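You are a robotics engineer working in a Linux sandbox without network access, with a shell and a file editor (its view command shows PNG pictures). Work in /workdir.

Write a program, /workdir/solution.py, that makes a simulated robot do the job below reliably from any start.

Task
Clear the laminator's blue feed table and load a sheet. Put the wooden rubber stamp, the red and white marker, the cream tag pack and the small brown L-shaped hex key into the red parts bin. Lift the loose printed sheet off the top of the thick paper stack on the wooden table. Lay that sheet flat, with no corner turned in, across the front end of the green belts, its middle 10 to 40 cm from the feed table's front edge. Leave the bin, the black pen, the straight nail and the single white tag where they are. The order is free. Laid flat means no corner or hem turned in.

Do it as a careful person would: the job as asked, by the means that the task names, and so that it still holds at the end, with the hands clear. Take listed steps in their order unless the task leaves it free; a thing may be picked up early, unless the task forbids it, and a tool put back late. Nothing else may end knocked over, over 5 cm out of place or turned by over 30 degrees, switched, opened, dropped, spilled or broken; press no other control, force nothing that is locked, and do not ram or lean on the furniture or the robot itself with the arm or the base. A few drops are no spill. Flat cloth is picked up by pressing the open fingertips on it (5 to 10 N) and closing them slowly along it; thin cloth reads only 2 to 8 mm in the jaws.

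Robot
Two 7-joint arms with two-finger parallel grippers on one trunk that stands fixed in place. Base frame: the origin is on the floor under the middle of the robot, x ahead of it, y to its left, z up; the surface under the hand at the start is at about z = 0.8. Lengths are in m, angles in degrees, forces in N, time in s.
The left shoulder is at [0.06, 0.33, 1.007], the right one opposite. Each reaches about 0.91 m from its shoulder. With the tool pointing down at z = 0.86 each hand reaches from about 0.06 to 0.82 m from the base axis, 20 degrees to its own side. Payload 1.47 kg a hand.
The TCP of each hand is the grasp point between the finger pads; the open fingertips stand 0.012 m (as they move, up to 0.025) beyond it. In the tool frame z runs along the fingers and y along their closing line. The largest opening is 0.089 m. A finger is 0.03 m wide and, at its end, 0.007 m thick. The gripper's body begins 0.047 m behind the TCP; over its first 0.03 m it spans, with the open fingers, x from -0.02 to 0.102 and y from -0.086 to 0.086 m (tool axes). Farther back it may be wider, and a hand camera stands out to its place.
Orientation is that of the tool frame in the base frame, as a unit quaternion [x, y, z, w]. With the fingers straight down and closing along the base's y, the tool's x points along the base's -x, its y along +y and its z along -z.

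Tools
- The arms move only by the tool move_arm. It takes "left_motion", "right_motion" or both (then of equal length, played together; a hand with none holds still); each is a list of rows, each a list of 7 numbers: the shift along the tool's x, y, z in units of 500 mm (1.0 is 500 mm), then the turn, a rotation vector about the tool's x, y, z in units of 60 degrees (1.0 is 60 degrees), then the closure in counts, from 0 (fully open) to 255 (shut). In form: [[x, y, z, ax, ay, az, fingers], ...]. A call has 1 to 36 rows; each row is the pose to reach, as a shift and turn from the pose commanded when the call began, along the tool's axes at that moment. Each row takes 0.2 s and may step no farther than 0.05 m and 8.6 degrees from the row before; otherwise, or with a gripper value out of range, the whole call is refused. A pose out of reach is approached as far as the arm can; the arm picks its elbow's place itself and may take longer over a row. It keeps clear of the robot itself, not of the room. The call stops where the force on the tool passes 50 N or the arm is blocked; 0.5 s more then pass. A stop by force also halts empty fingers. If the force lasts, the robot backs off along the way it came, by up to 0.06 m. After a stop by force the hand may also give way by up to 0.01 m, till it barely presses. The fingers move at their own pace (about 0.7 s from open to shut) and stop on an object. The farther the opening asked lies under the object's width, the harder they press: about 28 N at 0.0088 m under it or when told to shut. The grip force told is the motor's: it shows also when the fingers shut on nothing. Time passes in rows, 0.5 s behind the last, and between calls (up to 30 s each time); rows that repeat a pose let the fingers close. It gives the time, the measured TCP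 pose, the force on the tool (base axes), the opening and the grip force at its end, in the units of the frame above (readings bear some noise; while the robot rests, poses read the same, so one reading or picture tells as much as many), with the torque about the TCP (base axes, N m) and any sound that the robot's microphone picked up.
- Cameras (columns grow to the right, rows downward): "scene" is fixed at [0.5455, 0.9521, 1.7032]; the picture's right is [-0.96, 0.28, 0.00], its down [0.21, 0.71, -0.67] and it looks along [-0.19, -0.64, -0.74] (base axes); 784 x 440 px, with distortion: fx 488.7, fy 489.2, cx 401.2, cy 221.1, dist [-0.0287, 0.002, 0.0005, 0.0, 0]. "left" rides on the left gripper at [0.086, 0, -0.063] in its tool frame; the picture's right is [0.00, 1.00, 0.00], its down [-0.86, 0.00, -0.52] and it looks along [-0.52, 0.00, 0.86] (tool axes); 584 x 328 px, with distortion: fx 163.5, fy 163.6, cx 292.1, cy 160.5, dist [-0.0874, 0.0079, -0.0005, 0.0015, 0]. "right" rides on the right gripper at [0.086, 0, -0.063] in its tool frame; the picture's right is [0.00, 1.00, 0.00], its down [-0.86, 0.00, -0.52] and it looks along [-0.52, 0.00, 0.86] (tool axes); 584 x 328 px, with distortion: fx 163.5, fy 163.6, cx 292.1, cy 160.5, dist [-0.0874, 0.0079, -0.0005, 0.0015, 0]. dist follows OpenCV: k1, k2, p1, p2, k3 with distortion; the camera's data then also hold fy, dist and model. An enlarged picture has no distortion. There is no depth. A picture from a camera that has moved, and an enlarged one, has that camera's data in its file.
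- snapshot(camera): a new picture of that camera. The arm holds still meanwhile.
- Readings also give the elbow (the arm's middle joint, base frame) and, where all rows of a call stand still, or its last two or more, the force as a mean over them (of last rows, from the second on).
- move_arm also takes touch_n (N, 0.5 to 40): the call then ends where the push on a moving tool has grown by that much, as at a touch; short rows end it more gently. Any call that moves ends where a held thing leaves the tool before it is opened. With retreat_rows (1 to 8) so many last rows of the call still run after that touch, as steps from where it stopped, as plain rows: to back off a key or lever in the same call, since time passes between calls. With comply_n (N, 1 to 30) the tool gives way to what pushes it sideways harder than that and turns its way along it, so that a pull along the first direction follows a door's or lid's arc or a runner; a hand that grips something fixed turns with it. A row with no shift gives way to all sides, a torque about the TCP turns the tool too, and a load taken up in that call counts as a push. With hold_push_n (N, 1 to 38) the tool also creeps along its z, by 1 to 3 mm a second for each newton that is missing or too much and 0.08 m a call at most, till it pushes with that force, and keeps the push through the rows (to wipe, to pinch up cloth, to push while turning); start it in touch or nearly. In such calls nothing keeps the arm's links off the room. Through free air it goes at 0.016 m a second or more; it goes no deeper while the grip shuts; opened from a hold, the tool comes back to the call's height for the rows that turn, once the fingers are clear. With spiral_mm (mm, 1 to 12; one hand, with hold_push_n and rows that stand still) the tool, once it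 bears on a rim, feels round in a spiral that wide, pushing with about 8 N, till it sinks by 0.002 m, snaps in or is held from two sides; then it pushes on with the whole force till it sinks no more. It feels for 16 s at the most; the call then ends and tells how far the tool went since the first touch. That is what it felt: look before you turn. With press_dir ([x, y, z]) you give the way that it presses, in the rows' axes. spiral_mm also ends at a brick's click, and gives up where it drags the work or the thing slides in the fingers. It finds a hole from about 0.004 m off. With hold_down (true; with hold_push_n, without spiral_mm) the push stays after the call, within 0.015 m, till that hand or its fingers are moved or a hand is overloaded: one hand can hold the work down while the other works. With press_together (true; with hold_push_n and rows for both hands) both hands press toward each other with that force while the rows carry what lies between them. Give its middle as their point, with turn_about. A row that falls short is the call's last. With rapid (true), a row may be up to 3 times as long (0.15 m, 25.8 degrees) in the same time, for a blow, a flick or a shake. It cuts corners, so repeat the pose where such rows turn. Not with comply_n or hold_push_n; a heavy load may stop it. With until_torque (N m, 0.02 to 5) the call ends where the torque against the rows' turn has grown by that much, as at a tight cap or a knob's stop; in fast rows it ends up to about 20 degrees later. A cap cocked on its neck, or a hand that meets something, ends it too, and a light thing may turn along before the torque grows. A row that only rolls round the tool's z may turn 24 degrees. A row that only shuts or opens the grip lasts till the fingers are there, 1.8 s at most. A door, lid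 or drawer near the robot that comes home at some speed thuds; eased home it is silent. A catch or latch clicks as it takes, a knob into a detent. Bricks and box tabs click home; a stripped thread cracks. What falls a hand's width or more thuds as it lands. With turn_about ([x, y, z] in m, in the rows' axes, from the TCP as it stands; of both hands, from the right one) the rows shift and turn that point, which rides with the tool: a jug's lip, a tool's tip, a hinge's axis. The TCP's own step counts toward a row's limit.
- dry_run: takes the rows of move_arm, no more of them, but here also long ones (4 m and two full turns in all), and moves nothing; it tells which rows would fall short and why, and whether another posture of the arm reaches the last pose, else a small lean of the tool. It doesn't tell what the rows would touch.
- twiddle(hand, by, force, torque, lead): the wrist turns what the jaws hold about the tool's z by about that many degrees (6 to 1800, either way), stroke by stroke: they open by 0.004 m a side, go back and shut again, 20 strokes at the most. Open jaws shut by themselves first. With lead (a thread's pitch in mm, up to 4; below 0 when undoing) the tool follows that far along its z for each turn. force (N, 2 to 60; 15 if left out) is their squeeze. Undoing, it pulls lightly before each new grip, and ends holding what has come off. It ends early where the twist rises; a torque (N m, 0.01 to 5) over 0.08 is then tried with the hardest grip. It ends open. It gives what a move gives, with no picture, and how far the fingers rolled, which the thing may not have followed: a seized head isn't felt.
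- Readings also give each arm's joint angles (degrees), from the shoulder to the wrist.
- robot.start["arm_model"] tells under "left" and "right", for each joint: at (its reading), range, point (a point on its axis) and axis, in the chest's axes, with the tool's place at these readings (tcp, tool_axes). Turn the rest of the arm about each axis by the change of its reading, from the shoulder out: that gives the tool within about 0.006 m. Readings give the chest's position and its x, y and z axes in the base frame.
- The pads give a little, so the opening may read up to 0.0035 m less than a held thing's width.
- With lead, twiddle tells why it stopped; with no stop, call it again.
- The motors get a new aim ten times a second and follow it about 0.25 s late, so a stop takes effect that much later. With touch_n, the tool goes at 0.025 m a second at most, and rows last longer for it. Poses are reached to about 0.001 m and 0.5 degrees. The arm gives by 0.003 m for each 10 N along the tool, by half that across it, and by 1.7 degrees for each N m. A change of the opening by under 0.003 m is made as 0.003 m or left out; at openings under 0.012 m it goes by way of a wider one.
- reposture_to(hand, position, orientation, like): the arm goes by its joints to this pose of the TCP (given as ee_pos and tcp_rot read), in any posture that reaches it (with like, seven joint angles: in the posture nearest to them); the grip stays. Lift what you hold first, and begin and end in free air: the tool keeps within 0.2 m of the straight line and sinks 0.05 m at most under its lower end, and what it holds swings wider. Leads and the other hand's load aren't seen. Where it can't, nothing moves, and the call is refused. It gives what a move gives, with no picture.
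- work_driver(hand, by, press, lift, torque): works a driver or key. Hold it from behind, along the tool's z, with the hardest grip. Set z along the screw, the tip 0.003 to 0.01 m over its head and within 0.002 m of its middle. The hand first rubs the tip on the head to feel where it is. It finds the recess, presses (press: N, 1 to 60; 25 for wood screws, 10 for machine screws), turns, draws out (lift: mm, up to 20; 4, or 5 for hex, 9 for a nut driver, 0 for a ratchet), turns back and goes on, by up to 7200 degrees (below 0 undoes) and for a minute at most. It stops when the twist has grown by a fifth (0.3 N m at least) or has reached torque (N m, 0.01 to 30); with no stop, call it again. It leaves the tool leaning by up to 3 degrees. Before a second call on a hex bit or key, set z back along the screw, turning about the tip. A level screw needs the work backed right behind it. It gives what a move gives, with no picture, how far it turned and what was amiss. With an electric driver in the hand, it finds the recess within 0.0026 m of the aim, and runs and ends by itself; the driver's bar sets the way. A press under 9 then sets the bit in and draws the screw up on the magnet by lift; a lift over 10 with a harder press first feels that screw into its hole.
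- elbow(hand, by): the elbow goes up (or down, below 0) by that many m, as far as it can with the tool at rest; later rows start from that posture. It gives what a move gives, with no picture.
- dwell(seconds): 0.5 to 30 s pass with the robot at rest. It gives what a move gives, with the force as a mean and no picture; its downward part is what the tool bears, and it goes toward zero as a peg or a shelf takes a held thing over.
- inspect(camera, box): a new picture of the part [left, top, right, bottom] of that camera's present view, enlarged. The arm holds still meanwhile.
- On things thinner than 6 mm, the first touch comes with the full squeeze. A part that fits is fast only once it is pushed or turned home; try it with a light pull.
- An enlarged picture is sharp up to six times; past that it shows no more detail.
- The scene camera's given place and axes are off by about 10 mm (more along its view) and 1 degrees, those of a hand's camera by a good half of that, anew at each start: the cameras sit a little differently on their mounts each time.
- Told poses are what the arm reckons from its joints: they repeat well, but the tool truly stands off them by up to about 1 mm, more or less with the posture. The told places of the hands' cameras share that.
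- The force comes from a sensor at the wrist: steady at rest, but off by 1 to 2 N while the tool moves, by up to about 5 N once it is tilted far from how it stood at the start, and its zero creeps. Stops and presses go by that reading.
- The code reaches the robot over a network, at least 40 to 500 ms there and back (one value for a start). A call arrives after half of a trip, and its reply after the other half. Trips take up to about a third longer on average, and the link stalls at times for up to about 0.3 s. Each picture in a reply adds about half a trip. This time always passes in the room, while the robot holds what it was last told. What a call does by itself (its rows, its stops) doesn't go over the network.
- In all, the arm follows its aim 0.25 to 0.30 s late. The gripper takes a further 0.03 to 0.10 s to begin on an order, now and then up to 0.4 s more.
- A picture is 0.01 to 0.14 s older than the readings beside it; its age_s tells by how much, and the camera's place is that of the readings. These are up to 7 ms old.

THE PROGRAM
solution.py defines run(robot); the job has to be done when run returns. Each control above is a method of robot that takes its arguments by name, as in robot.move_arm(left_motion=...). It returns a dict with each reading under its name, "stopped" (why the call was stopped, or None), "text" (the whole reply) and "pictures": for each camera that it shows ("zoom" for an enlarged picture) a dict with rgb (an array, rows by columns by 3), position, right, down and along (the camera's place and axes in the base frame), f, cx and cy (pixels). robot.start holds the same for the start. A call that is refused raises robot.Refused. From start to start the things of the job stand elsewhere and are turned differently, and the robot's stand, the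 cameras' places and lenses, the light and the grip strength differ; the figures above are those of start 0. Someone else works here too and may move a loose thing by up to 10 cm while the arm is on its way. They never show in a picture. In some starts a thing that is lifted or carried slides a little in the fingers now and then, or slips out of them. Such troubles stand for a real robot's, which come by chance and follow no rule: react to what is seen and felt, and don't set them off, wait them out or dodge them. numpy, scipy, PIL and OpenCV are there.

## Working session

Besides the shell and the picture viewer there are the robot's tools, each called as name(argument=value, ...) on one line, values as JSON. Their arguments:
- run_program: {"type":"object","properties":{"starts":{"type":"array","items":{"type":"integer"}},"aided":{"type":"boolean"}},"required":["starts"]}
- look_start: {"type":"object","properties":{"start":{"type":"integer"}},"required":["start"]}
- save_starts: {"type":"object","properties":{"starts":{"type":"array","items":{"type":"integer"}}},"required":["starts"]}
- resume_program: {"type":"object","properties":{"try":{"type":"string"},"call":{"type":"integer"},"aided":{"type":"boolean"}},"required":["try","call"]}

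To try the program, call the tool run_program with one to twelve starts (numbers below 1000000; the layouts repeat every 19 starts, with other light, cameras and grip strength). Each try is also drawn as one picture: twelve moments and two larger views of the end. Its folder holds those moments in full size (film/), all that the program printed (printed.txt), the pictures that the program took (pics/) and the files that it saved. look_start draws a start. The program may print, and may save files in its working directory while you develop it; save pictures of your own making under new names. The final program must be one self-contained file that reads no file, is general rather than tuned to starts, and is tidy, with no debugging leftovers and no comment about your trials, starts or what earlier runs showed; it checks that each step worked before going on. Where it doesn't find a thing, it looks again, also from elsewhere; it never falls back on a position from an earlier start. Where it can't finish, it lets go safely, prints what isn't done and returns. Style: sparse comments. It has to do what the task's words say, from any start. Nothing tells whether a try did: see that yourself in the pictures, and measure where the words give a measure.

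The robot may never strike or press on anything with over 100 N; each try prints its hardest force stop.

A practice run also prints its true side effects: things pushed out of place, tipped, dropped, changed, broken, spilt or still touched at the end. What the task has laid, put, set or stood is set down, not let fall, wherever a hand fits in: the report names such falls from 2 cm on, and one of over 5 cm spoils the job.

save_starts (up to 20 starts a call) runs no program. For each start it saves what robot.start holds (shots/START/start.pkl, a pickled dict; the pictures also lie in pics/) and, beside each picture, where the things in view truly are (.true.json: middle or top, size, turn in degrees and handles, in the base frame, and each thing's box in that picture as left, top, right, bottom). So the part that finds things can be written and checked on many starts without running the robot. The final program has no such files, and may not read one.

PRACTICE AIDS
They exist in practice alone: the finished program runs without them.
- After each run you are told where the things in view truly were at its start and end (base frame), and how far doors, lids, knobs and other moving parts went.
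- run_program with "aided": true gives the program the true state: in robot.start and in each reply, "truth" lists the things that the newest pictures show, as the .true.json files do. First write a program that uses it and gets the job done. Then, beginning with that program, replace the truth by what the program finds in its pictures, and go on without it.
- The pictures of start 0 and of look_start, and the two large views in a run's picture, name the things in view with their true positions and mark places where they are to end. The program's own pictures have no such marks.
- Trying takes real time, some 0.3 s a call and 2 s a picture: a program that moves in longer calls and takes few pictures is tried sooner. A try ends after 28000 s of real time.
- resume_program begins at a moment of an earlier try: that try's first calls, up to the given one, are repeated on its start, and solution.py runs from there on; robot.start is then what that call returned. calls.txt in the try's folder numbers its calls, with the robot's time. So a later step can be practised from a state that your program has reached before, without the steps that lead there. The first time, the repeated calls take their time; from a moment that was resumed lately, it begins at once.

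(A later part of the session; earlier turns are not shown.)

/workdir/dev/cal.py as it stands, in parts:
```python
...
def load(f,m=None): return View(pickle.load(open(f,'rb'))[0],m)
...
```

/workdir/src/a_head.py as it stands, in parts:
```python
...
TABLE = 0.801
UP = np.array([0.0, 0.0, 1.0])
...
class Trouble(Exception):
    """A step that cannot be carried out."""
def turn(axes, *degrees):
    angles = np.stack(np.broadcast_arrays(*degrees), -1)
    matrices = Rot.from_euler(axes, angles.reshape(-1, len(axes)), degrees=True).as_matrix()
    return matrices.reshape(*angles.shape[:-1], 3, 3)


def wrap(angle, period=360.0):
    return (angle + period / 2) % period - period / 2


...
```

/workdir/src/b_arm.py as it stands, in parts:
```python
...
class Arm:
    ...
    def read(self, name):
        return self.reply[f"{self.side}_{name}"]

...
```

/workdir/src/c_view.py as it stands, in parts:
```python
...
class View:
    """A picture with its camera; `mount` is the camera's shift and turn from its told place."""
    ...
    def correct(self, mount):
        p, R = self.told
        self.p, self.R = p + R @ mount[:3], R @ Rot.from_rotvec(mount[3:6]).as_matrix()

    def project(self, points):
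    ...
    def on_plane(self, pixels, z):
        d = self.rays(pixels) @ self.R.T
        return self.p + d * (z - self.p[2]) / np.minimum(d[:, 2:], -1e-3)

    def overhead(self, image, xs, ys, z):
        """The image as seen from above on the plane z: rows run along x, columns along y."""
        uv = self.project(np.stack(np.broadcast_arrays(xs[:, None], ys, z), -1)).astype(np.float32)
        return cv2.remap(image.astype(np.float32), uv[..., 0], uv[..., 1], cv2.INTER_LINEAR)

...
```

```bash
cd /workdir; cat > src/d_see.py <<'E'
def colours(view, white):
    """Colour classes of a picture, given the colour of the bare table top."""
    rgb = cv2.GaussianBlur(view.rgb.astype(np.float32), (0, 0), 0.8) / white + 2
    R, G, B = np.moveaxis(rgb, -1, 0)
    r, b = R / G, B / G
    level = np.percentile(G, 90)
    green = (r < 0.84) & (b < 0.95) & (G > 14)
    red = (r > 1.75) & (b > 0.62) & (R > 30)
    black = (rgb.max(-1) < 0.3 * level) & ~green & (r < 1.4)
    return {
        "rgb": rgb, "green": green, "red": red,
        "blue": (b > 1.35) & (r < 0.7) & (B > 40),
        "wood": (r > 1.13) & (r < 2.0) & (b < 0.73) & (R > 35) & ~red,
        "cream": (r > 0.95) & (r < 1.17) & (b > 0.7) & (b < 0.925) & (G > 0.5 * level),
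        "white": (r > 0.88) & (r < 1.25) & (b > 0.925) & (b < 1.2) & (G > 0.4 * level),
        "hidden": ndi.binary_dilation(ndi.binary_opening(black, np.ones((9, 9))), iterations=3),
    }


def blobs(mask, least):
    """Pixel lists (column, row) of a mask's patches, the largest first."""
    count, labels, stats, _ = cv2.connectedComponentsWithStats(mask.astype(np.uint8), connectivity=4)
    order = [i for i in np.argsort(-stats[:, 4]) if i and stats[i, 4] >= least]
    return [np.argwhere(labels == i)[:, ::-1] for i in order[:8]]


# ---------------------------------------------------------------- feed table and camera mount

def rough_table(views):
    """Front edge (x) and middle (y) of the feed table from its green belts, or None."""
    xs, ys = np.arange(0.0, 1.0, 0.005), np.arange(-0.7, 0.9, 0.005)
    seen = np.zeros((len(xs), len(ys)), bool)
    for view in views:
        top = view.overhead(view.rgb, xs, ys, TABLE) + 2
        green = (top[..., 0] < 0.82 * top[..., 1]) & (top[..., 2] < 0.9 * top[..., 1]) & (top[..., 1] > 22)
        seen |= ndi.binary_opening(green, np.ones((20, 4)))
    columns = np.flatnonzero(seen.sum(0) > 40)
    if len(columns) < 20 or not 0.38 < np.ptp(ys[columns]) < 0.6:
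        return None
    first = np.median(seen[:, columns].argmax(0))
    return xs[int(first)] - 0.04, (ys[columns[0]] + ys[columns[-1]]) / 2


def table_white(views, front, middle):
    xs, ys = front + np.arange(0.1, 0.45, 0.004), middle + np.arange(-0.3, 0.25, 0.004)
    top = np.concatenate([view.overhead(view.rgb, xs, ys, TABLE).reshape(-1, 3) for view in views])
    top = top[(top.max(1) < 245) & (top.min(1) > 60) & (top.min(1) > 0.72 * top.max(1))]
    return np.median(top / top[:, 1:2], 0).astype(np.float32)


def belt_points(view, white, front, middle):
    """Rays (camera axes) to points on the belts' centre lines."""
    xs, ys = front + np.arange(0.12, 0.7, 0.008), middle + np.arange(-0.33, 0.33, 0.001)
    top = ndi.gaussian_filter1d(view.overhead(view.rgb / white, xs, ys, TABLE), 1.2, axis=1)
    points = []
    for x, row in zip(xs, top):
        green = (row[:, 0] < 0.84 * row[:, 1]) & (row[:, 2] < 0.95 * row[:, 1]) & (row[:, 1] > 14)
        for span, in ndi.find_objects(ndi.label(green)[0]):
            if not 28 < span.stop - span.start < 60 or span.start < 16 or span.stop > len(ys) - 17:
                continue
            dark, edges = np.median(row[span, 0]), []
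            for end, way in ((span.start, -1), (span.stop - 1, 1)):
                index = end + way * np.arange(-6, 15)
                bare, light = row[index[-4:]].mean(0), row[index, 0]
                half = (bare[0] + dark) / 2
                k = np.argmax(light > half)
                if k and bare.min() > 0.86 * bare.max() and bare[0] > 2 * dark:
                    edges.append(index[k - 1] + way * (half - light[k - 1]) / (light[k] - light[k - 1]))
            if len(edges) == 2:
                points.append([x, ys[0] + 0.001 * np.mean(edges), TABLE])
    points = np.reshape(points, (-1, 3))
    return (points - view.p) @ view.R, points[:, 1]


def calibrate(views, white, front, middle):
    """The camera mount that makes the belts straight and the same in all views; also their middle and turn."""
    rays, ys = zip(*[belt_points(view, white, front, middle) for view in views])
    order = np.sort(np.concatenate(ys))
    counts = np.searchsorted(order, order + 0.012) - np.searchsorted(order, order - 0.012)
    lines = []
    for y in order[np.argsort(-counts)][:np.count_nonzero(counts > 30)]:
        if all(abs(y - other) > 0.05 for other in lines):
            lines.append(y)
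    if len(lines) < 3:
        raise Trouble("the belts are not clear enough to check the camera against")
    nearest = [np.abs(y[:, None] - lines).argmin(1) for y in ys]

    def misfit(a):
        errors = [a[:3] / 0.006, a[3:6] / 0.01, a[6:7] / 0.05]
        for view, d, k in zip(views, rays, nearest):
            view.correct(a[:6])
            d = d @ view.R.T
            points = view.p + d * (TABLE - view.p[2]) / d[:, 2:]
            noise = 0.0005 + 0.5 * np.linalg.norm(points - view.p, axis=1) / view.focal[0]
            errors.append((points[:, 1] - a[7:][k] - a[6] * (points[:, 0] - front)) / noise)
        return np.concatenate(errors)

    a = least_squares(misfit, np.r_[np.zeros(7), lines], loss="soft_l1", f_scale=0.5, x_scale=0.001).x
    misfit(a)
    return a[:6], (a[7:].min() + a[7:].max()) / 2, np.degrees(a[6])


def front_edge(views, white, front, middle):
    xs, ys = front + np.arange(-0.08, 0.08, 0.001), middle + np.arange(-0.15, 0.15, 0.005)
    edges = []
    for view in views:
        blue = view.overhead(colours(view, white)["blue"], xs, ys, TABLE) > 0.5
        edges += list(xs[blue.argmax(0)][blue.sum(0) > 12])
    return np.median(edges) if edges else front


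# ---------------------------------------------------------------- things

def block(x, y, z):
    return np.array([(a, b, c) for a in x for b in y for c in z], float)


def rod(start, end, radius):
    angle = np.linspace(0, 2 * np.pi, 12, endpoint=False)[:, None]
    axis = np.subtract(end, start) / np.linalg.norm(np.subtract(end, start))
    ring = radius * (np.cos(angle) * np.array([0, 1, 0]) + np.sin(angle) * np.cross(axis, [0, 1, 0]))
    return np.vstack([ring + start, ring + end])


def ball(centre, radius):
    k = np.arange(80) + 0.5
    z, angle = 1 - k / 40, 2.39996 * k
    return centre + radius * np.c_[np.sqrt(1 - z * z) * np.cos(angle), np.sqrt(1 - z * z) * np.sin(angle), z]


def bin_shell():
    def slab(x, y, top):
        points = block(x, y, (0.0, top))
        points[:, :2] *= np.where(points[:, 2:] > 0, 1 - (1 - top / 0.126) * np.array([0.06, 0.04]), [0.94, 0.96])
        return points
    w, d = 0.075, 0.1175
    sides = [slab((s * w, s * (w - t)), y, 0.126) for s in (-1, 1) for t, y in ((0.003, (-d, d)), (0.011, (-d, -0.114)))]
    return sides + [slab((-w, w), (0.114, d), 0.126), slab((-w, w), (-d, d), 0.06)]


def placed(points, pose):
    """Points of a thing at pose (x, y, z, turn)."""
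    return points @ turn("Z", pose[3]).T + pose[:3]


class Shape:
    """A thing's look and bulk in one way of lying; its x runs along it, its z starts at its foot.

    parts: convex pieces by colour; anchors: where patches of a colour have their middle;
    sides: pieces that may show the first colour; bulk: boxes (low corner, high corner).
    """

    def __init__(self, name, parts, anchors, bulk, sides=()):
        self.name, self.parts, self.anchors, self.sides = name, parts, anchors, sides
        self.bulk = np.array(bulk, float)


STAMP_PARTS = [block((-0.031, 0.031), (-0.0155, 0.0155), (0.002, 0.02)), rod((0, 0, 0.02), (0, 0, 0.05), 0.007),
               ball(np.array([0, 0, 0.062]), 0.0157)]
BIN = Shape("bin", {"red": bin_shell()}, {"red": (0, 0, 0.08)}, [[(-0.075, -0.118, 0), (0.075, 0.118, 0.126)]])
STAMP = Shape("stamp", {"wood": STAMP_PARTS}, {"wood": (0, 0, 0.033)},
              [[(-0.031, -0.016, 0), (0.031, 0.016, 0.021)], [(-0.015, -0.015, 0), (0.015, 0.015, 0.078)]])
PACK = Shape("pack", {"cream": [block((-0.046, 0.046), (-0.0195, 0.0195), (0.036,))]}, {"cream": (0, 0, 0.036)},
             [[(-0.046, -0.02, 0), (0.046, 0.02, 0.036)]], [block((-0.046, 0.046), (-0.0195, 0.0195), (0, 0.036))])
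MARKER = Shape("marker", {"red": [rod((0.02, 0, 0.009), (0.067, 0, 0.009), 0.009),
                                  rod((-0.068, 0, 0.009), (-0.06, 0, 0.009), 0.0085)],
                          "white": [rod((-0.059, 0, 0.009), (0.017, 0, 0.009), 0.008)]},
               {"red": (0.044, 0, 0.009)}, [[(-0.068, -0.01, 0), (0.068, 0.01, 0.018)]])
KEY = Shape("key", {}, {}, [[(-0.028, -0.02, 0), (0.03, 0.02, 0.004)]])
SHEET_SIZE = np.array([0.457, 0.305])
PRINT = Shape("sheet", {"print": [block((-0.2185, 0.2185), (-0.1425, 0.1425), (0.0,))]}, {}, [])


def outline(view, pieces, pose):
    """Mask of convex pieces at a pose, as (window of the picture, mask within it)."""
    dense = view.dist.any()
    polygons = []
    for piece in pieces:
        if dense and len(piece) <= 8:
            piece = np.linspace(piece[:, None], piece[None], 7).reshape(-1, 3)
        polygons.append(view.project(placed(piece, pose)))
    every = np.vstack(polygons)
    low = np.floor(every.min(0)).clip(0, [view.w - 1, view.h - 1]).astype(int)
    high = np.ceil(every.max(0)).clip(0, [view.w - 1, view.h - 1]).astype(int) + 1
    mask = np.zeros((high - low)[::-1], np.uint8)
    for polygon in polygons:
        cv2.fillConvexPoly(mask, cv2.convexHull(np.round((polygon - low) * 16).astype(np.int32)), 1, cv2.LINE_8, 4)
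    return np.s_[low[1]:high[1], low[0]:high[0]], mask.astype(bool)


def cover(view, pieces, pose, margin):
    window, part = outline(view, pieces, pose)
    mask = np.zeros((view.h, view.w), np.uint8)
    mask[window] = part
    return cv2.dilate(mask, np.ones((2 * margin + 1,) * 2, np.uint8)).astype(bool)


def weigh(view, classes, bin_pose=None):
    """Stores for each colour a map: 1 where it shows, -1 where it does not, 0 where that cannot be told."""
    view.classes, view.votes = classes, {}
    for name in ("red", "wood", "cream", "white"):
        view.votes[name] = np.where(classes[name], 1, np.where(classes["hidden"], 0, -1)).astype(np.int8)
    view.votes["white"][classes["white"]] = 1
    if bin_pose is None:
        view.votes["red"][classes["wood"] | classes["cream"]] = 0
    else:
        view.votes["red"][cover(view, BIN.parts["red"], bin_pose, 3)] = 0
    return view


def agreement(views, shape, pose):
    """Sum of the votes under a shape's outline, and for each colour the mean vote and the pixels that voted."""
    total, sums, counts = 0.0, {}, {}
    for view in views:
        for colour, pieces in shape.parts.items():
            window, mask = outline(view, pieces, pose)
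            votes = view.votes[colour][window][mask]
            sums[colour] = sums.get(colour, 0) + int(votes.sum())
            counts[colour] = counts.get(colour, 0) + np.count_nonzero(votes)
        if len(shape.sides):
            window, mask = outline(view, shape.sides, pose)
            total += 0.5 * np.count_nonzero(view.votes[next(iter(shape.parts))][window][mask] > 0)
    total += sum(s * (0.3 if colour == "white" else 1.0) for colour, s in sums.items())
    return total, {colour: sums[colour] / counts[colour] for colour in sums if counts[colour] > 40}


def refine(views, shape, pose, reach=0.008, free_height=False):
    """Climbs to the pose of best agreement."""
    pose = np.array(pose, float)
    size = max(np.abs(np.vstack(pieces)[:, :2]).max() for pieces in shape.parts.values())
    best = agreement(views, shape, pose)[0]
    while reach > 0.0003:
        along, across = turn("Z", pose[3])[:, :2].T
        spin = np.degrees(1 / size)
        moves = [(*along, 0), (*across, 0), (0, 0, 0, spin), (*across * 0.6, spin), (*across * 0.6, -spin)]
        if free_height:
            sight = (views[0].p - pose[:3]) / np.linalg.norm(views[0].p - pose[:3])
            moves += [(*UP, 0), (*sight, 0)]
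        before = best
        for move in np.array(moves) * reach:
            for trial in (pose + move, pose - move):
                score = agreement(views, shape, trial)[0]
                if score > best:
                    best, pose = score, trial
                    break
        if best == before:
            reach /= 2
    return pose, best


def find_shape(views, shape, allowed, height=TABLE):
    """Best pose of a shape whose middle passes the test `allowed`, or None."""
    found = []
    for view in views:
        for colour, anchor in shape.anchors.items():
            for pixels in blobs(view.votes[colour] > 0, 60)[:4]:
                spot = view.on_plane(pixels[::1 + len(pixels) // 300], height + anchor[2]).mean(0)
                poses = [np.r_[spot - turn("Z", a) @ anchor, a] for a in np.arange(-180.0, 180, 15)]
                poses = [pose for pose in poses if allowed(pose)]
                if poses and not any(np.linalg.norm(spot - other) < 0.012 for other, *_ in found):
                    start = max(poses, key=lambda pose: agreement(views, shape, pose)[0])
                    if min(agreement(views, shape, start)[1].values(), default=-1) > -0.4:
                        found.append((spot, *refine(views, shape, start)))
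    good = [(score, pose) for _, pose, score in found
            if allowed(pose) and min(agreement(views, shape, pose)[1].values(), default=0) > 0.45]
    return max(good, key=lambda item: item[0])[1] if good else None


def key_trace(view, xs, ys, height, covered):
    """Overhead map (0 to 1) of thin lines that are browner or darker than both their sides."""
    top = np.log(view.overhead(view.classes["rgb"], xs, ys, height + 0.002) + 4)
    disc = cv2.getStructuringElement(cv2.MORPH_ELLIPSE, (9, 9))
    tint = cv2.GaussianBlur(top[..., 0] - top[..., 1], (0, 0), 0.7)
    brown = cv2.morphologyEx(tint, cv2.MORPH_TOPHAT, disc) / 0.35
    dark = cv2.morphologyEx(top[..., 0], cv2.MORPH_BLACKHAT, disc) / 0.4 * (tint > -0.05)
    free = view.overhead(~covered & ~view.classes["hidden"], xs, ys, height + 0.002) > 0.99
    return ((np.maximum(brown, dark) - 0.15) / 0.85).clip(0, 1) * ndi.binary_erosion(free, iterations=3)


def find_key(views, area, covered, allowed, height=TABLE):
    """Pose of the hex key (middle of its long leg, x toward the free end) and the side of its short leg."""
    xs, ys = np.arange(area[0], area[2], 0.001), np.arange(area[1], area[3], 0.001)
    trace = np.max([key_trace(view, xs, ys, height, covered(view)) for view in views], 0)
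    long = np.c_[np.linspace(-22, 24, 13), np.zeros(13)]
    short = np.c_[np.full(4, -27.0), np.linspace(6, 17, 4)]
    beside = np.vstack([long[2::2] + [0, 6], long[::2] - [0, 6], short[1:] + [6, 0], short - [6, 0],
                        [[35, 0], [40, 0], [-35, 0], [-27, -8], [-27, 27]]])
    pattern = np.vstack([long, short, beside])

    def score(values):
        legs = values[..., :13].mean(-1), values[..., 13:17].mean(-1)
        return 0.5 * np.minimum(*legs) + 0.35 * legs[0] + 0.15 * legs[1] - values[..., 17:].mean(-1)

    def offsets(angle, side):
        return (pattern * [1, side]) @ turn("Z", angle)[:2, :2].T

    spots = np.argwhere(trace > 0.4)
    spots = spots[allowed(spots * 0.001 + [xs[0], ys[0]])]
    if not len(spots):
        return None
    padded, best = np.pad(trace, 45), []
    for side in (1, -1):
        for angle in np.arange(-180.0, 180, 4):
            index = spots[:, None] + np.round(offsets(angle, side)).astype(int) + 45
            scores = score(padded[index[..., 0], index[..., 1]])
            best.append((scores.max(), *spots[scores.argmax()], angle, side))
    quality, *start, side = max(best)
    if quality < 0.3:
        return None
    smooth = cv2.GaussianBlur(trace, (0, 0), 1.0)
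    a = minimize(lambda a: -score(ndi.map_coordinates(smooth, (offsets(a[2], side) + a[:2]).T, order=1)), start,
                 method="Nelder-Mead", options={"initial_simplex": start + np.vstack([np.zeros(3), 2 * np.eye(3)])}).x
    return np.array([xs[0] + 0.001 * a[0], ys[0] + 0.001 * a[1], height, a[2]]), side, quality


def sheet_patch(view):
    """The largest cream field with red dots in it; its votes are stored with the view."""
    classes = view.classes
    green, best = classes["rgb"][..., 1], None
    field = ndi.binary_opening(classes["cream"], np.ones((3, 3)))
    dotted = field & ndi.binary_dilation(classes["red"] & ~ndi.binary_opening(classes["red"], np.ones((25, 25))),
                                         iterations=7)
    if dotted.any():
        field &= green > 0.8 * np.percentile(green[dotted], 75)
    for pixels in blobs(ndi.binary_closing(field, np.ones((2, 2))), 1500):
        patch = np.zeros(field.shape, np.uint8)
        patch[pixels[:, 1], pixels[:, 0]] = 1
        patch = ndi.binary_fill_holes(cv2.morphologyEx(patch, cv2.MORPH_CLOSE, np.ones((7, 7), np.uint8)))
        if best is None and ndi.label(classes["red"] & patch)[1] >= 6:
            best = patch
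    if best is not None:
        view.votes["print"] = np.where(best, 1, np.where(classes["hidden"], 0, -1)).astype(np.int8)
    return best


def find_sheet(view, height=None):
    """Pose of the sheet (x along its length, to the robot's left); its printed field's width gives its height."""
    patch = sheet_patch(view)
    if patch is None:
        return None
    rim = np.argwhere(patch & ~ndi.binary_erosion(patch))[:, ::-1]
    z = TABLE if height is None else height
    for _ in range(2):
        centre, size, angle = cv2.minAreaRect(view.on_plane(rim, z)[:, :2].astype(np.float32))
        if height is None:
            z = view.p[2] - (view.p[2] - z) * np.ptp(PRINT.parts["print"][0][:, 1]) / min(size)
    angle = 90 + wrap(angle + (90 if size[1] > size[0] else 0) - 90, 180)
    pose, _ = refine([view], PRINT, [*centre, z, angle], free_height=height is None)
    return pose if agreement([view], PRINT, pose)[1].get("print", 0) > 0.6 else None


E
cat > dev/t1.py <<'E'
exec(''.join(open(f'/workdir/src/{n}.py').read() for n in('a_head','c_view','d_see')))
import pickle,glob,time,json
np.set_printoptions(precision=1,suppress=True,linewidth=220)
for i in range(19):
    s=pickle.load(open(f'/workdir/shots/{i}/start.pkl','rb')); T={t['name']:t for t in json.load(open(f'/workdir/shots/{i}/pics/000_left.true.json'))['things']}
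    o=[rough_table([View(s['pictures'][c]) for c in cs]) for cs in(['left','right'],['scene'])]
    print([None if r is None else (np.array(r)-T['feed belts']['top'][:2]+[0.25,0])*1000 for r in o],end=' ')
print()
for f in sorted(glob.glob('/workdir/runs/006_*/D.pkl')):
    t0=time.time()
    D=pickle.load(open(f,'rb')); T=D.pop('truth'); x0,y0,_=T['feed belts']['top']; xf=x0-0.25
    V={k:View(d[0]) for k,d in D.items()}
    white=table_white([V['A'],V['B']],xf,y0)
    m,mid,yaw=calibrate([V[k] for k in('A','B','C','D','Az0','Az1','Bz0','Cz0','S1')],white,xf,y0)
    for v in V.values(): v.correct(m); weigh(v,colours(v,white))
    print(f[-16:-6],'mount',m*1000,'mid %.1f yaw %.2f front %.1f'%((mid-y0)*1000,yaw,(front_edge([V['A'],V['B']],white,xf,y0)-xf)*1000),'t %.1f'%(time.time()-t0))
    def err(p,n,per=360): return None if p is None else np.r_[(p[:2]-T[n]['centre'][:2])*1000,wrap(p[3]-T[n]['yaw'],per)]
    bp=find_shape([V['Cz0'],V['A']],BIN,lambda p:True)
    tiles=[weigh(V[k],V[k].classes,bp) for k in('Az0','Az1','Bz0')]
    ok=lambda p: (p[...,0]>xf+0.07)&(p[...,1]<y0+0.245)&(p[...,1]>y0-0.35)
    P={}
    out=['bin',err(bp,'parts bin')]
    for sh,n,per in((STAMP,'rubber stamp',180),(PACK,'outsize tag pack',180),(MARKER,'marker pen',360)):
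        P[sh]=find_shape(tiles,sh,ok); out+=[sh.name,err(P[sh],n,per),None if P[sh] is None else np.array(list(agreement(tiles,sh,P[sh])[1].values()))*100]
    P[BIN]=bp
    cov=lambda v: np.any([cover(v,[block(*b.T) for b in sh.bulk],p,3) for sh,p in P.items() if p is not None],0)
    k=find_key(tiles,(xf+0.05,y0-0.35,xf+0.5,y0+0.26),cov,ok)
    print('   ',*out,'t %.1f'%(time.time()-t0))
    s=find_sheet(V['S1']); s2=find_sheet(V['S2'])
    print('    key',k and (err(k[0],'hex key'),k[1:]),'sheet',*[q if q is None else np.r_[(q[:3]-T['printed sheet']['centre'])*1000,q[3]-101.5] for q in(s,s2)],'t %.1f'%(time.time()-t0))
E
python3 dev/t1.py
```

```text
[array([10. , -2.5]), array([ 15. , -47.5])] [array([  5., -10.]), array([ 25., -10.])] [array([  5. , -12.5]), array([ 40., -15.])] [array([ 25., -15.]), None] [array([-5., -5.]), array([25.,  0.])] [array([10. , -7.5]), array([ -5., -30.])] [array([ 10. , -17.5]), array([-20.,   0.])] [array([ 10., -15.]), array([10., 15.])] [array([  5., -25.]), array([ 85., -20.])] [array([10. , -7.5]), array([30. , -7.5])] [array([ 10. , -12.5]), array([-5.,  5.])] [array([  5. , -17.5]), array([  0., -40.])] [array([-5. , -7.5]), array([  0., -10.])] [array([  0., -10.]), None] [array([  5., -15.]), array([30. , 12.5])] [array([ 15. , -12.5]), None] [None, array([ 25. , -12.5])] [None, array([ 30. , -12.5])] [None, array([20. , -7.5])] 
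006_start0 mount [ 2.6 -0.8 -0.6 -1.9  1.6  0.3] mid -4.7 yaw -0.28 front 2.0 t 0.5
    bin [-0.1 -3.6  0.2] stamp [-0.5  0.4  3.5] [77.3] pack [-1.6  0.6 -0.1] [89.1] marker [-1.   0.4  0. ] [67.6 95.5] t 1.7
    key (array([  9.4,  -3.6, -33.4]), (1, np.float32(0.9884496))) sheet None None t 1.9
006_start1 mount [11.6  1.1  2.6  1.8 -2.1  8.5] mid -5.3 yaw -0.25 front 2.0 t 0.5
    bin [ 0.5 -3.4  0. ] stamp [2.8 2.  0. ] [75.8] pack [-1.   0.7 -0.3] [84.8] marker [ -83.6   26.  -178.5] [55.1 99.3] t 1.6
    key (array([ -1.8,  -8.2, -30.6]), (1, np.float32(0.8016752))) sheet [ 5.1  4.3 -1.3 -0. ] None t 1.8
06_start13 mount [-0.3  5.7  6.9 -0.2 -1.  -3.2] mid -5.5 yaw -0.09 front 0.0 t 0.5
    bin [-2.2 -3.4  0.5] stamp [-0.2 -1.3  0.8] [80.] pack [-0.6  0.5  0. ] [86.3] marker [-0.5  0.7 -0.5] [55.4 94.2] t 1.7
    key (array([ -2.5,   8.6, -31.2]), (1, np.float32(0.9760207))) sheet None None t 1.9
06_start14 mount [ 4.9 -2.6  8.6  1.   1.4  6.9] mid -4.9 yaw -0.13 front 1.0 t 0.5
    bin [-0.9 -2.1  0.2] stamp [-0.9  0.4  4.4] [52.5] pack [-0.7  1.1 -0.1] [84.2] marker [ 0.6  0.9 -0.2] [53.6 94.4] t 2.5
    key (array([-167. , -158.5,    8.3]), (-1, np.float32(0.9344605))) sheet [ 2.5  6.6 -2.9  0.1] None t 2.7
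06_start16 mount [-0.8 -1.2  4.1 -2.  -1.5 11.4] mid -5.9 yaw 0.00 front 0.0 t 0.4
    bin [-0.8 -2.6  0.5] stamp [-0.1  0.4 -3.7] [75.6] pack [-0.9  0.8 -0.6] [89.8] marker [-0.6  0.9 -0.4] [73.2 94.7] t 1.7
    key (array([ -9.5,   0.6, -31.4]), (1, np.float32(0.9401159))) sheet None None t 1.8
006_start2 mount [-0.3 -4.   3.3 -1.9  5.5  2.4] mid -4.1 yaw -0.40 front 0.0 t 0.4
    bin [-1.6 -4.6 -0.2] stamp [-0.3 -0.   4. ] [73.9] pack [-2.4  1.8 -0.4] [85.8] marker [-2.   0.9 -1. ] [71.1 94.1] t 2.1
    key (array([-27.6, 337.8,  69.4]), (-1, np.float32(0.81648356))) sheet [ 3.9  4.5 -2.2 -0. ] None t 2.3
006_start5 mount [ -4.   -4.7 -14.6 -21.5   8.1   8.2] mid -3.4 yaw -0.26 front 2.0 t 0.5
    bin None stamp [1.4 1.  2.3] [76.9] pack [ 1.2  1.  -0.6] [84.7] marker [254.5 188.8  12.7] [52.4 87.3] t 2.3
    key (array([ -0.5,   9.6, -31.2]), (1, np.float32(1.0))) sheet None None t 2.4
006_start8 mount [ 7.6 -3.6  1.9  5.5  8.6  0.7] mid -5.4 yaw -0.12 front 2.0 t 0.5
    bin [-1.  -1.9  0.2] stamp [-0.3  0.3 -4.6] [78.6] pack [ 0.2  1.2 -1.2] [83.2] marker [-0.8  1.  -0.4] [78.2 93.1] t 1.4
    key (array([ -8.8,   2.3, -32.5]), (1, np.float32(0.9856074))) sheet [ 2.7  4.9 -2.5  0.1] None t 1.6
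```

```bash
cd /workdir; ls; ls src dev runs | head -100; cat src/a_head.py src/b_arm.py src/c_view.py
```

```text
dev
m.png
m2.png
m_left_0.png
m_left_12.png
m_left_18.png
m_left_6.png
m_right_0.png
m_right_12.png
m_right_18.png
m_right_6.png
m_scene_0.png
m_scene_12.png
m_scene_18.png
m_scene_6.png
pics
runs
shots
solution.py
src
start0
summ.py
dev:
cal.py
col.py
e1.py
e2.py
e3.py
e4.py
g.py
g2.py
g3.py
g4.py
kin.py
lib0.py
m12.npy
mont.py
place0.py
stub.py
t1.py

runs:
002_start17
003_start12
004_start12
005_start1
005_start13
006_start0
006_start1
006_start13
006_start14
006_start16
006_start2
006_start5
006_start8

src:
a_head.py
b_arm.py
c_view.py
d_see.py
"""Clears the laminator's feed table into the parts bin and lays the loose sheet across the belts."""
import cv2
import numpy as np
from scipy import ndimage as ndi
from scipy.optimize import differential_evolution, least_squares, minimize
from scipy.spatial.transform import Rotation as Rot

TABLE = 0.801
UP = np.array([0.0, 0.0, 1.0])
SHOULDER = {"left": np.array([0.06, 0.33, 1.007]), "right": np.array([0.06, -0.33, 1.007])}
OPEN = 0.089


class Trouble(Exception):
    """A step that cannot be carried out."""


def turn(axes, *degrees):
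    angles = np.stack(np.broadcast_arrays(*degrees), -1)
    matrices = Rot.from_euler(axes, angles.reshape(-1, len(axes)), degrees=True).as_matrix()
    return matrices.reshape(*angles.shape[:-1], 3, 3)


def wrap(angle, period=360.0):
    return (angle + period / 2) % period - period / 2


def facing(yaw, pitch=0.0):
    """Tool axes with the fingers down and the camera on the side `yaw`; pitch raises the camera."""
    return turn("ZXY", yaw, 180.0, pitch)


def heading(vector):
    return np.degrees(np.arctan2(vector[..., 1], vector[..., 0]))


def line(a, b, spacing=0.007):
    return np.linspace(a, b, int(np.linalg.norm(np.subtract(a, b)) / spacing) + 2)


# ---------------------------------------------------------------- arms

class Arm:
    """Moves one hand to poses given in the base frame."""

    def __init__(self, robot, side):
        self.robot, self.side = robot, side
        self.reply = robot.start
        self.width = OPEN
        self.p, self.R = self.measured()

    def read(self, name):
        return self.reply[f"{self.side}_{name}"]

    def measured(self):
        return np.array(self.read("ee_pos")), Rot.from_quat(self.read("tcp_rot")).as_matrix()

    def settle(self, p, R):
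        """Takes (p, R) as the commanded pose if the hand got there, else the measured pose."""
        q, S = self.measured()
        miss, twist = np.linalg.norm(q - p), np.degrees(Rot.from_matrix(R.T @ S).magnitude())
        stopped = self.reply["stopped"]
        self.p, self.R = (q, S) if stopped or miss > 0.003 or twist > 1.5 else (p, R)
        return not stopped and miss < 0.008 and twist < 3

    def rows(self, poses):
        count = int(np.clip(round(255 * (1 - self.width / OPEN)), 0, 255))
        return [[*(self.R.T @ (p - self.p) / 0.5).tolist(),
                 *(Rot.from_matrix(self.R.T @ R).as_rotvec(degrees=True) / 60).tolist(), count] for p, R in poses]

    def play(self, poses, **options):
        for i in range(0, len(poses), 36):
            part = poses[i:i + 36]
            self.reply = self.robot.move_arm(**{f"{self.side}_motion": self.rows(part)}, **options)
            if not self.settle(*part[-1]):
                return False
        return True

    def steps(self, start, end, step):
        """Poses along a straight line; the wrist rolls the way round that keeps off its limit."""
        (p0, R0), (p1, R1) = start, end
        swing = 0.0
        if max(R0[2, 2], R1[2, 2]) < -0.6:
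            out = [heading(p - SHOULDER[self.side]) for p in (p0, p1)]
            yaw = [o + wrap(heading(R[:, 0]) - o) for o, R in zip(out, (R0, R1))]
            swing = yaw[1] - yaw[0] if Rot.from_matrix(R0.T @ R1).magnitude() > 0.6 else 0.0
        rest = Rot.from_matrix(R0.T @ turn("Z", -swing) @ R1).as_rotvec()
        angle = abs(swing) + np.degrees(np.linalg.norm(rest))
        n = int(max(np.linalg.norm(p1 - p0) / step, angle / min(8.0, 250 * step + 1))) + 1
        return [(p0 + (p1 - p0) * k, turn("Z", swing * k) @ R0 @ Rot.from_rotvec(rest * k).as_matrix())
                for k in np.arange(1, n + 1) / n]

    def follow(self, waypoints, step=0.04, **options):
        poses = [(self.p, self.R)]
        for p, R in waypoints:
            poses += self.steps(poses[-1], (np.asarray(p, float), R), step)
        return self.play(poses[1:] + poses[-1:], **options)

    def move(self, p, R=None, step=0.04, **options):
        return self.follow([(p, self.R if R is None else R)], step, **options)

    def grip(self, width):
        """Sets the jaws and returns the opening that they reach."""
        self.width = width
        self.play([(self.p, self.R)] * 4)
        return self.read("opening")

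    def reposture(self, p, R, like):
        try:
            self.reply = self.robot.reposture_to(hand=self.side, position=np.asarray(p, float).tolist(),
                                                 orientation=Rot.from_matrix(R).as_quat().tolist(), like=like)
        except self.robot.Refused:
            return self.move(p, R)
        return self.settle(np.asarray(p, float), R)


# ---------------------------------------------------------------- pictures

class View:
    """A picture with its camera; `mount` is the camera's shift and turn from its told place."""

    def __init__(self, picture, mount=np.zeros(6)):
        self.rgb = picture["rgb"]
        self.h, self.w = self.rgb.shape[:2]
        self.focal = np.array([picture["f"], picture.get("fy", picture["f"])])
        self.centre = np.array([picture["cx"], picture["cy"]])
        self.dist = np.array(picture.get("dist", np.zeros(5)), float)
        axes = np.c_[picture["right"], picture["down"], picture["along"]]
        self.told = np.array(picture["position"], float), Rot.from_matrix(axes).as_matrix()
        self.correct(mount)

    def correct(self, mount):
        p, R = self.told
        self.p, self.R = p + R @ mount[:3], R @ Rot.from_rotvec(mount[3:6]).as_matrix()

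    def project(self, points):
        d = (np.asarray(points, float) - self.p) @ self.R
        depth = np.maximum(d[..., 2], 1e-3)
        x, y = (d[..., 0] / depth).clip(-9, 9), (d[..., 1] / depth).clip(-9, 9)
        k1, k2, p1, p2, _ = self.dist
        r2 = x * x + y * y
        gain = 1 + k1 * r2 + k2 * r2 * r2
        u = x * gain + 2 * p1 * x * y + p2 * (r2 + 2 * x * x)
        v = y * gain + 2 * p2 * x * y + p1 * (r2 + 2 * y * y)
        return (np.stack([u, v], -1) * self.focal + self.centre).clip(-9000, 9000)

    def rays(self, pixels):
        flat = ((np.asarray(pixels, float) - self.centre) / self.focal).reshape(-1, 1, 2)
        flat = cv2.undistortPointsIter(flat, np.eye(3), self.dist, None, None, (3, 30, 1e-8)).reshape(-1, 2)
        return np.c_[flat, np.ones(len(flat))]

    def on_plane(self, pixels, z):
        d = self.rays(pixels) @ self.R.T
        return self.p + d * (z - self.p[2]) / np.minimum(d[:, 2:], -1e-3)

    def overhead(self, image, xs, ys, z):
        """The image as seen from above on the plane z: rows run along x, columns along y."""
        uv = self.project(np.stack(np.broadcast_arrays(xs[:, None], ys, z), -1)).astype(np.float32)
        return cv2.remap(image.astype(np.float32), uv[..., 0], uv[..., 1], cv2.INTER_LINEAR)

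    def box(self, points):
        uv = self.project(points)
        size = [self.w - 1, self.h - 1]
        return np.r_[uv.min(0).clip(0, size), uv.max(0).clip(0, size)].tolist()
```

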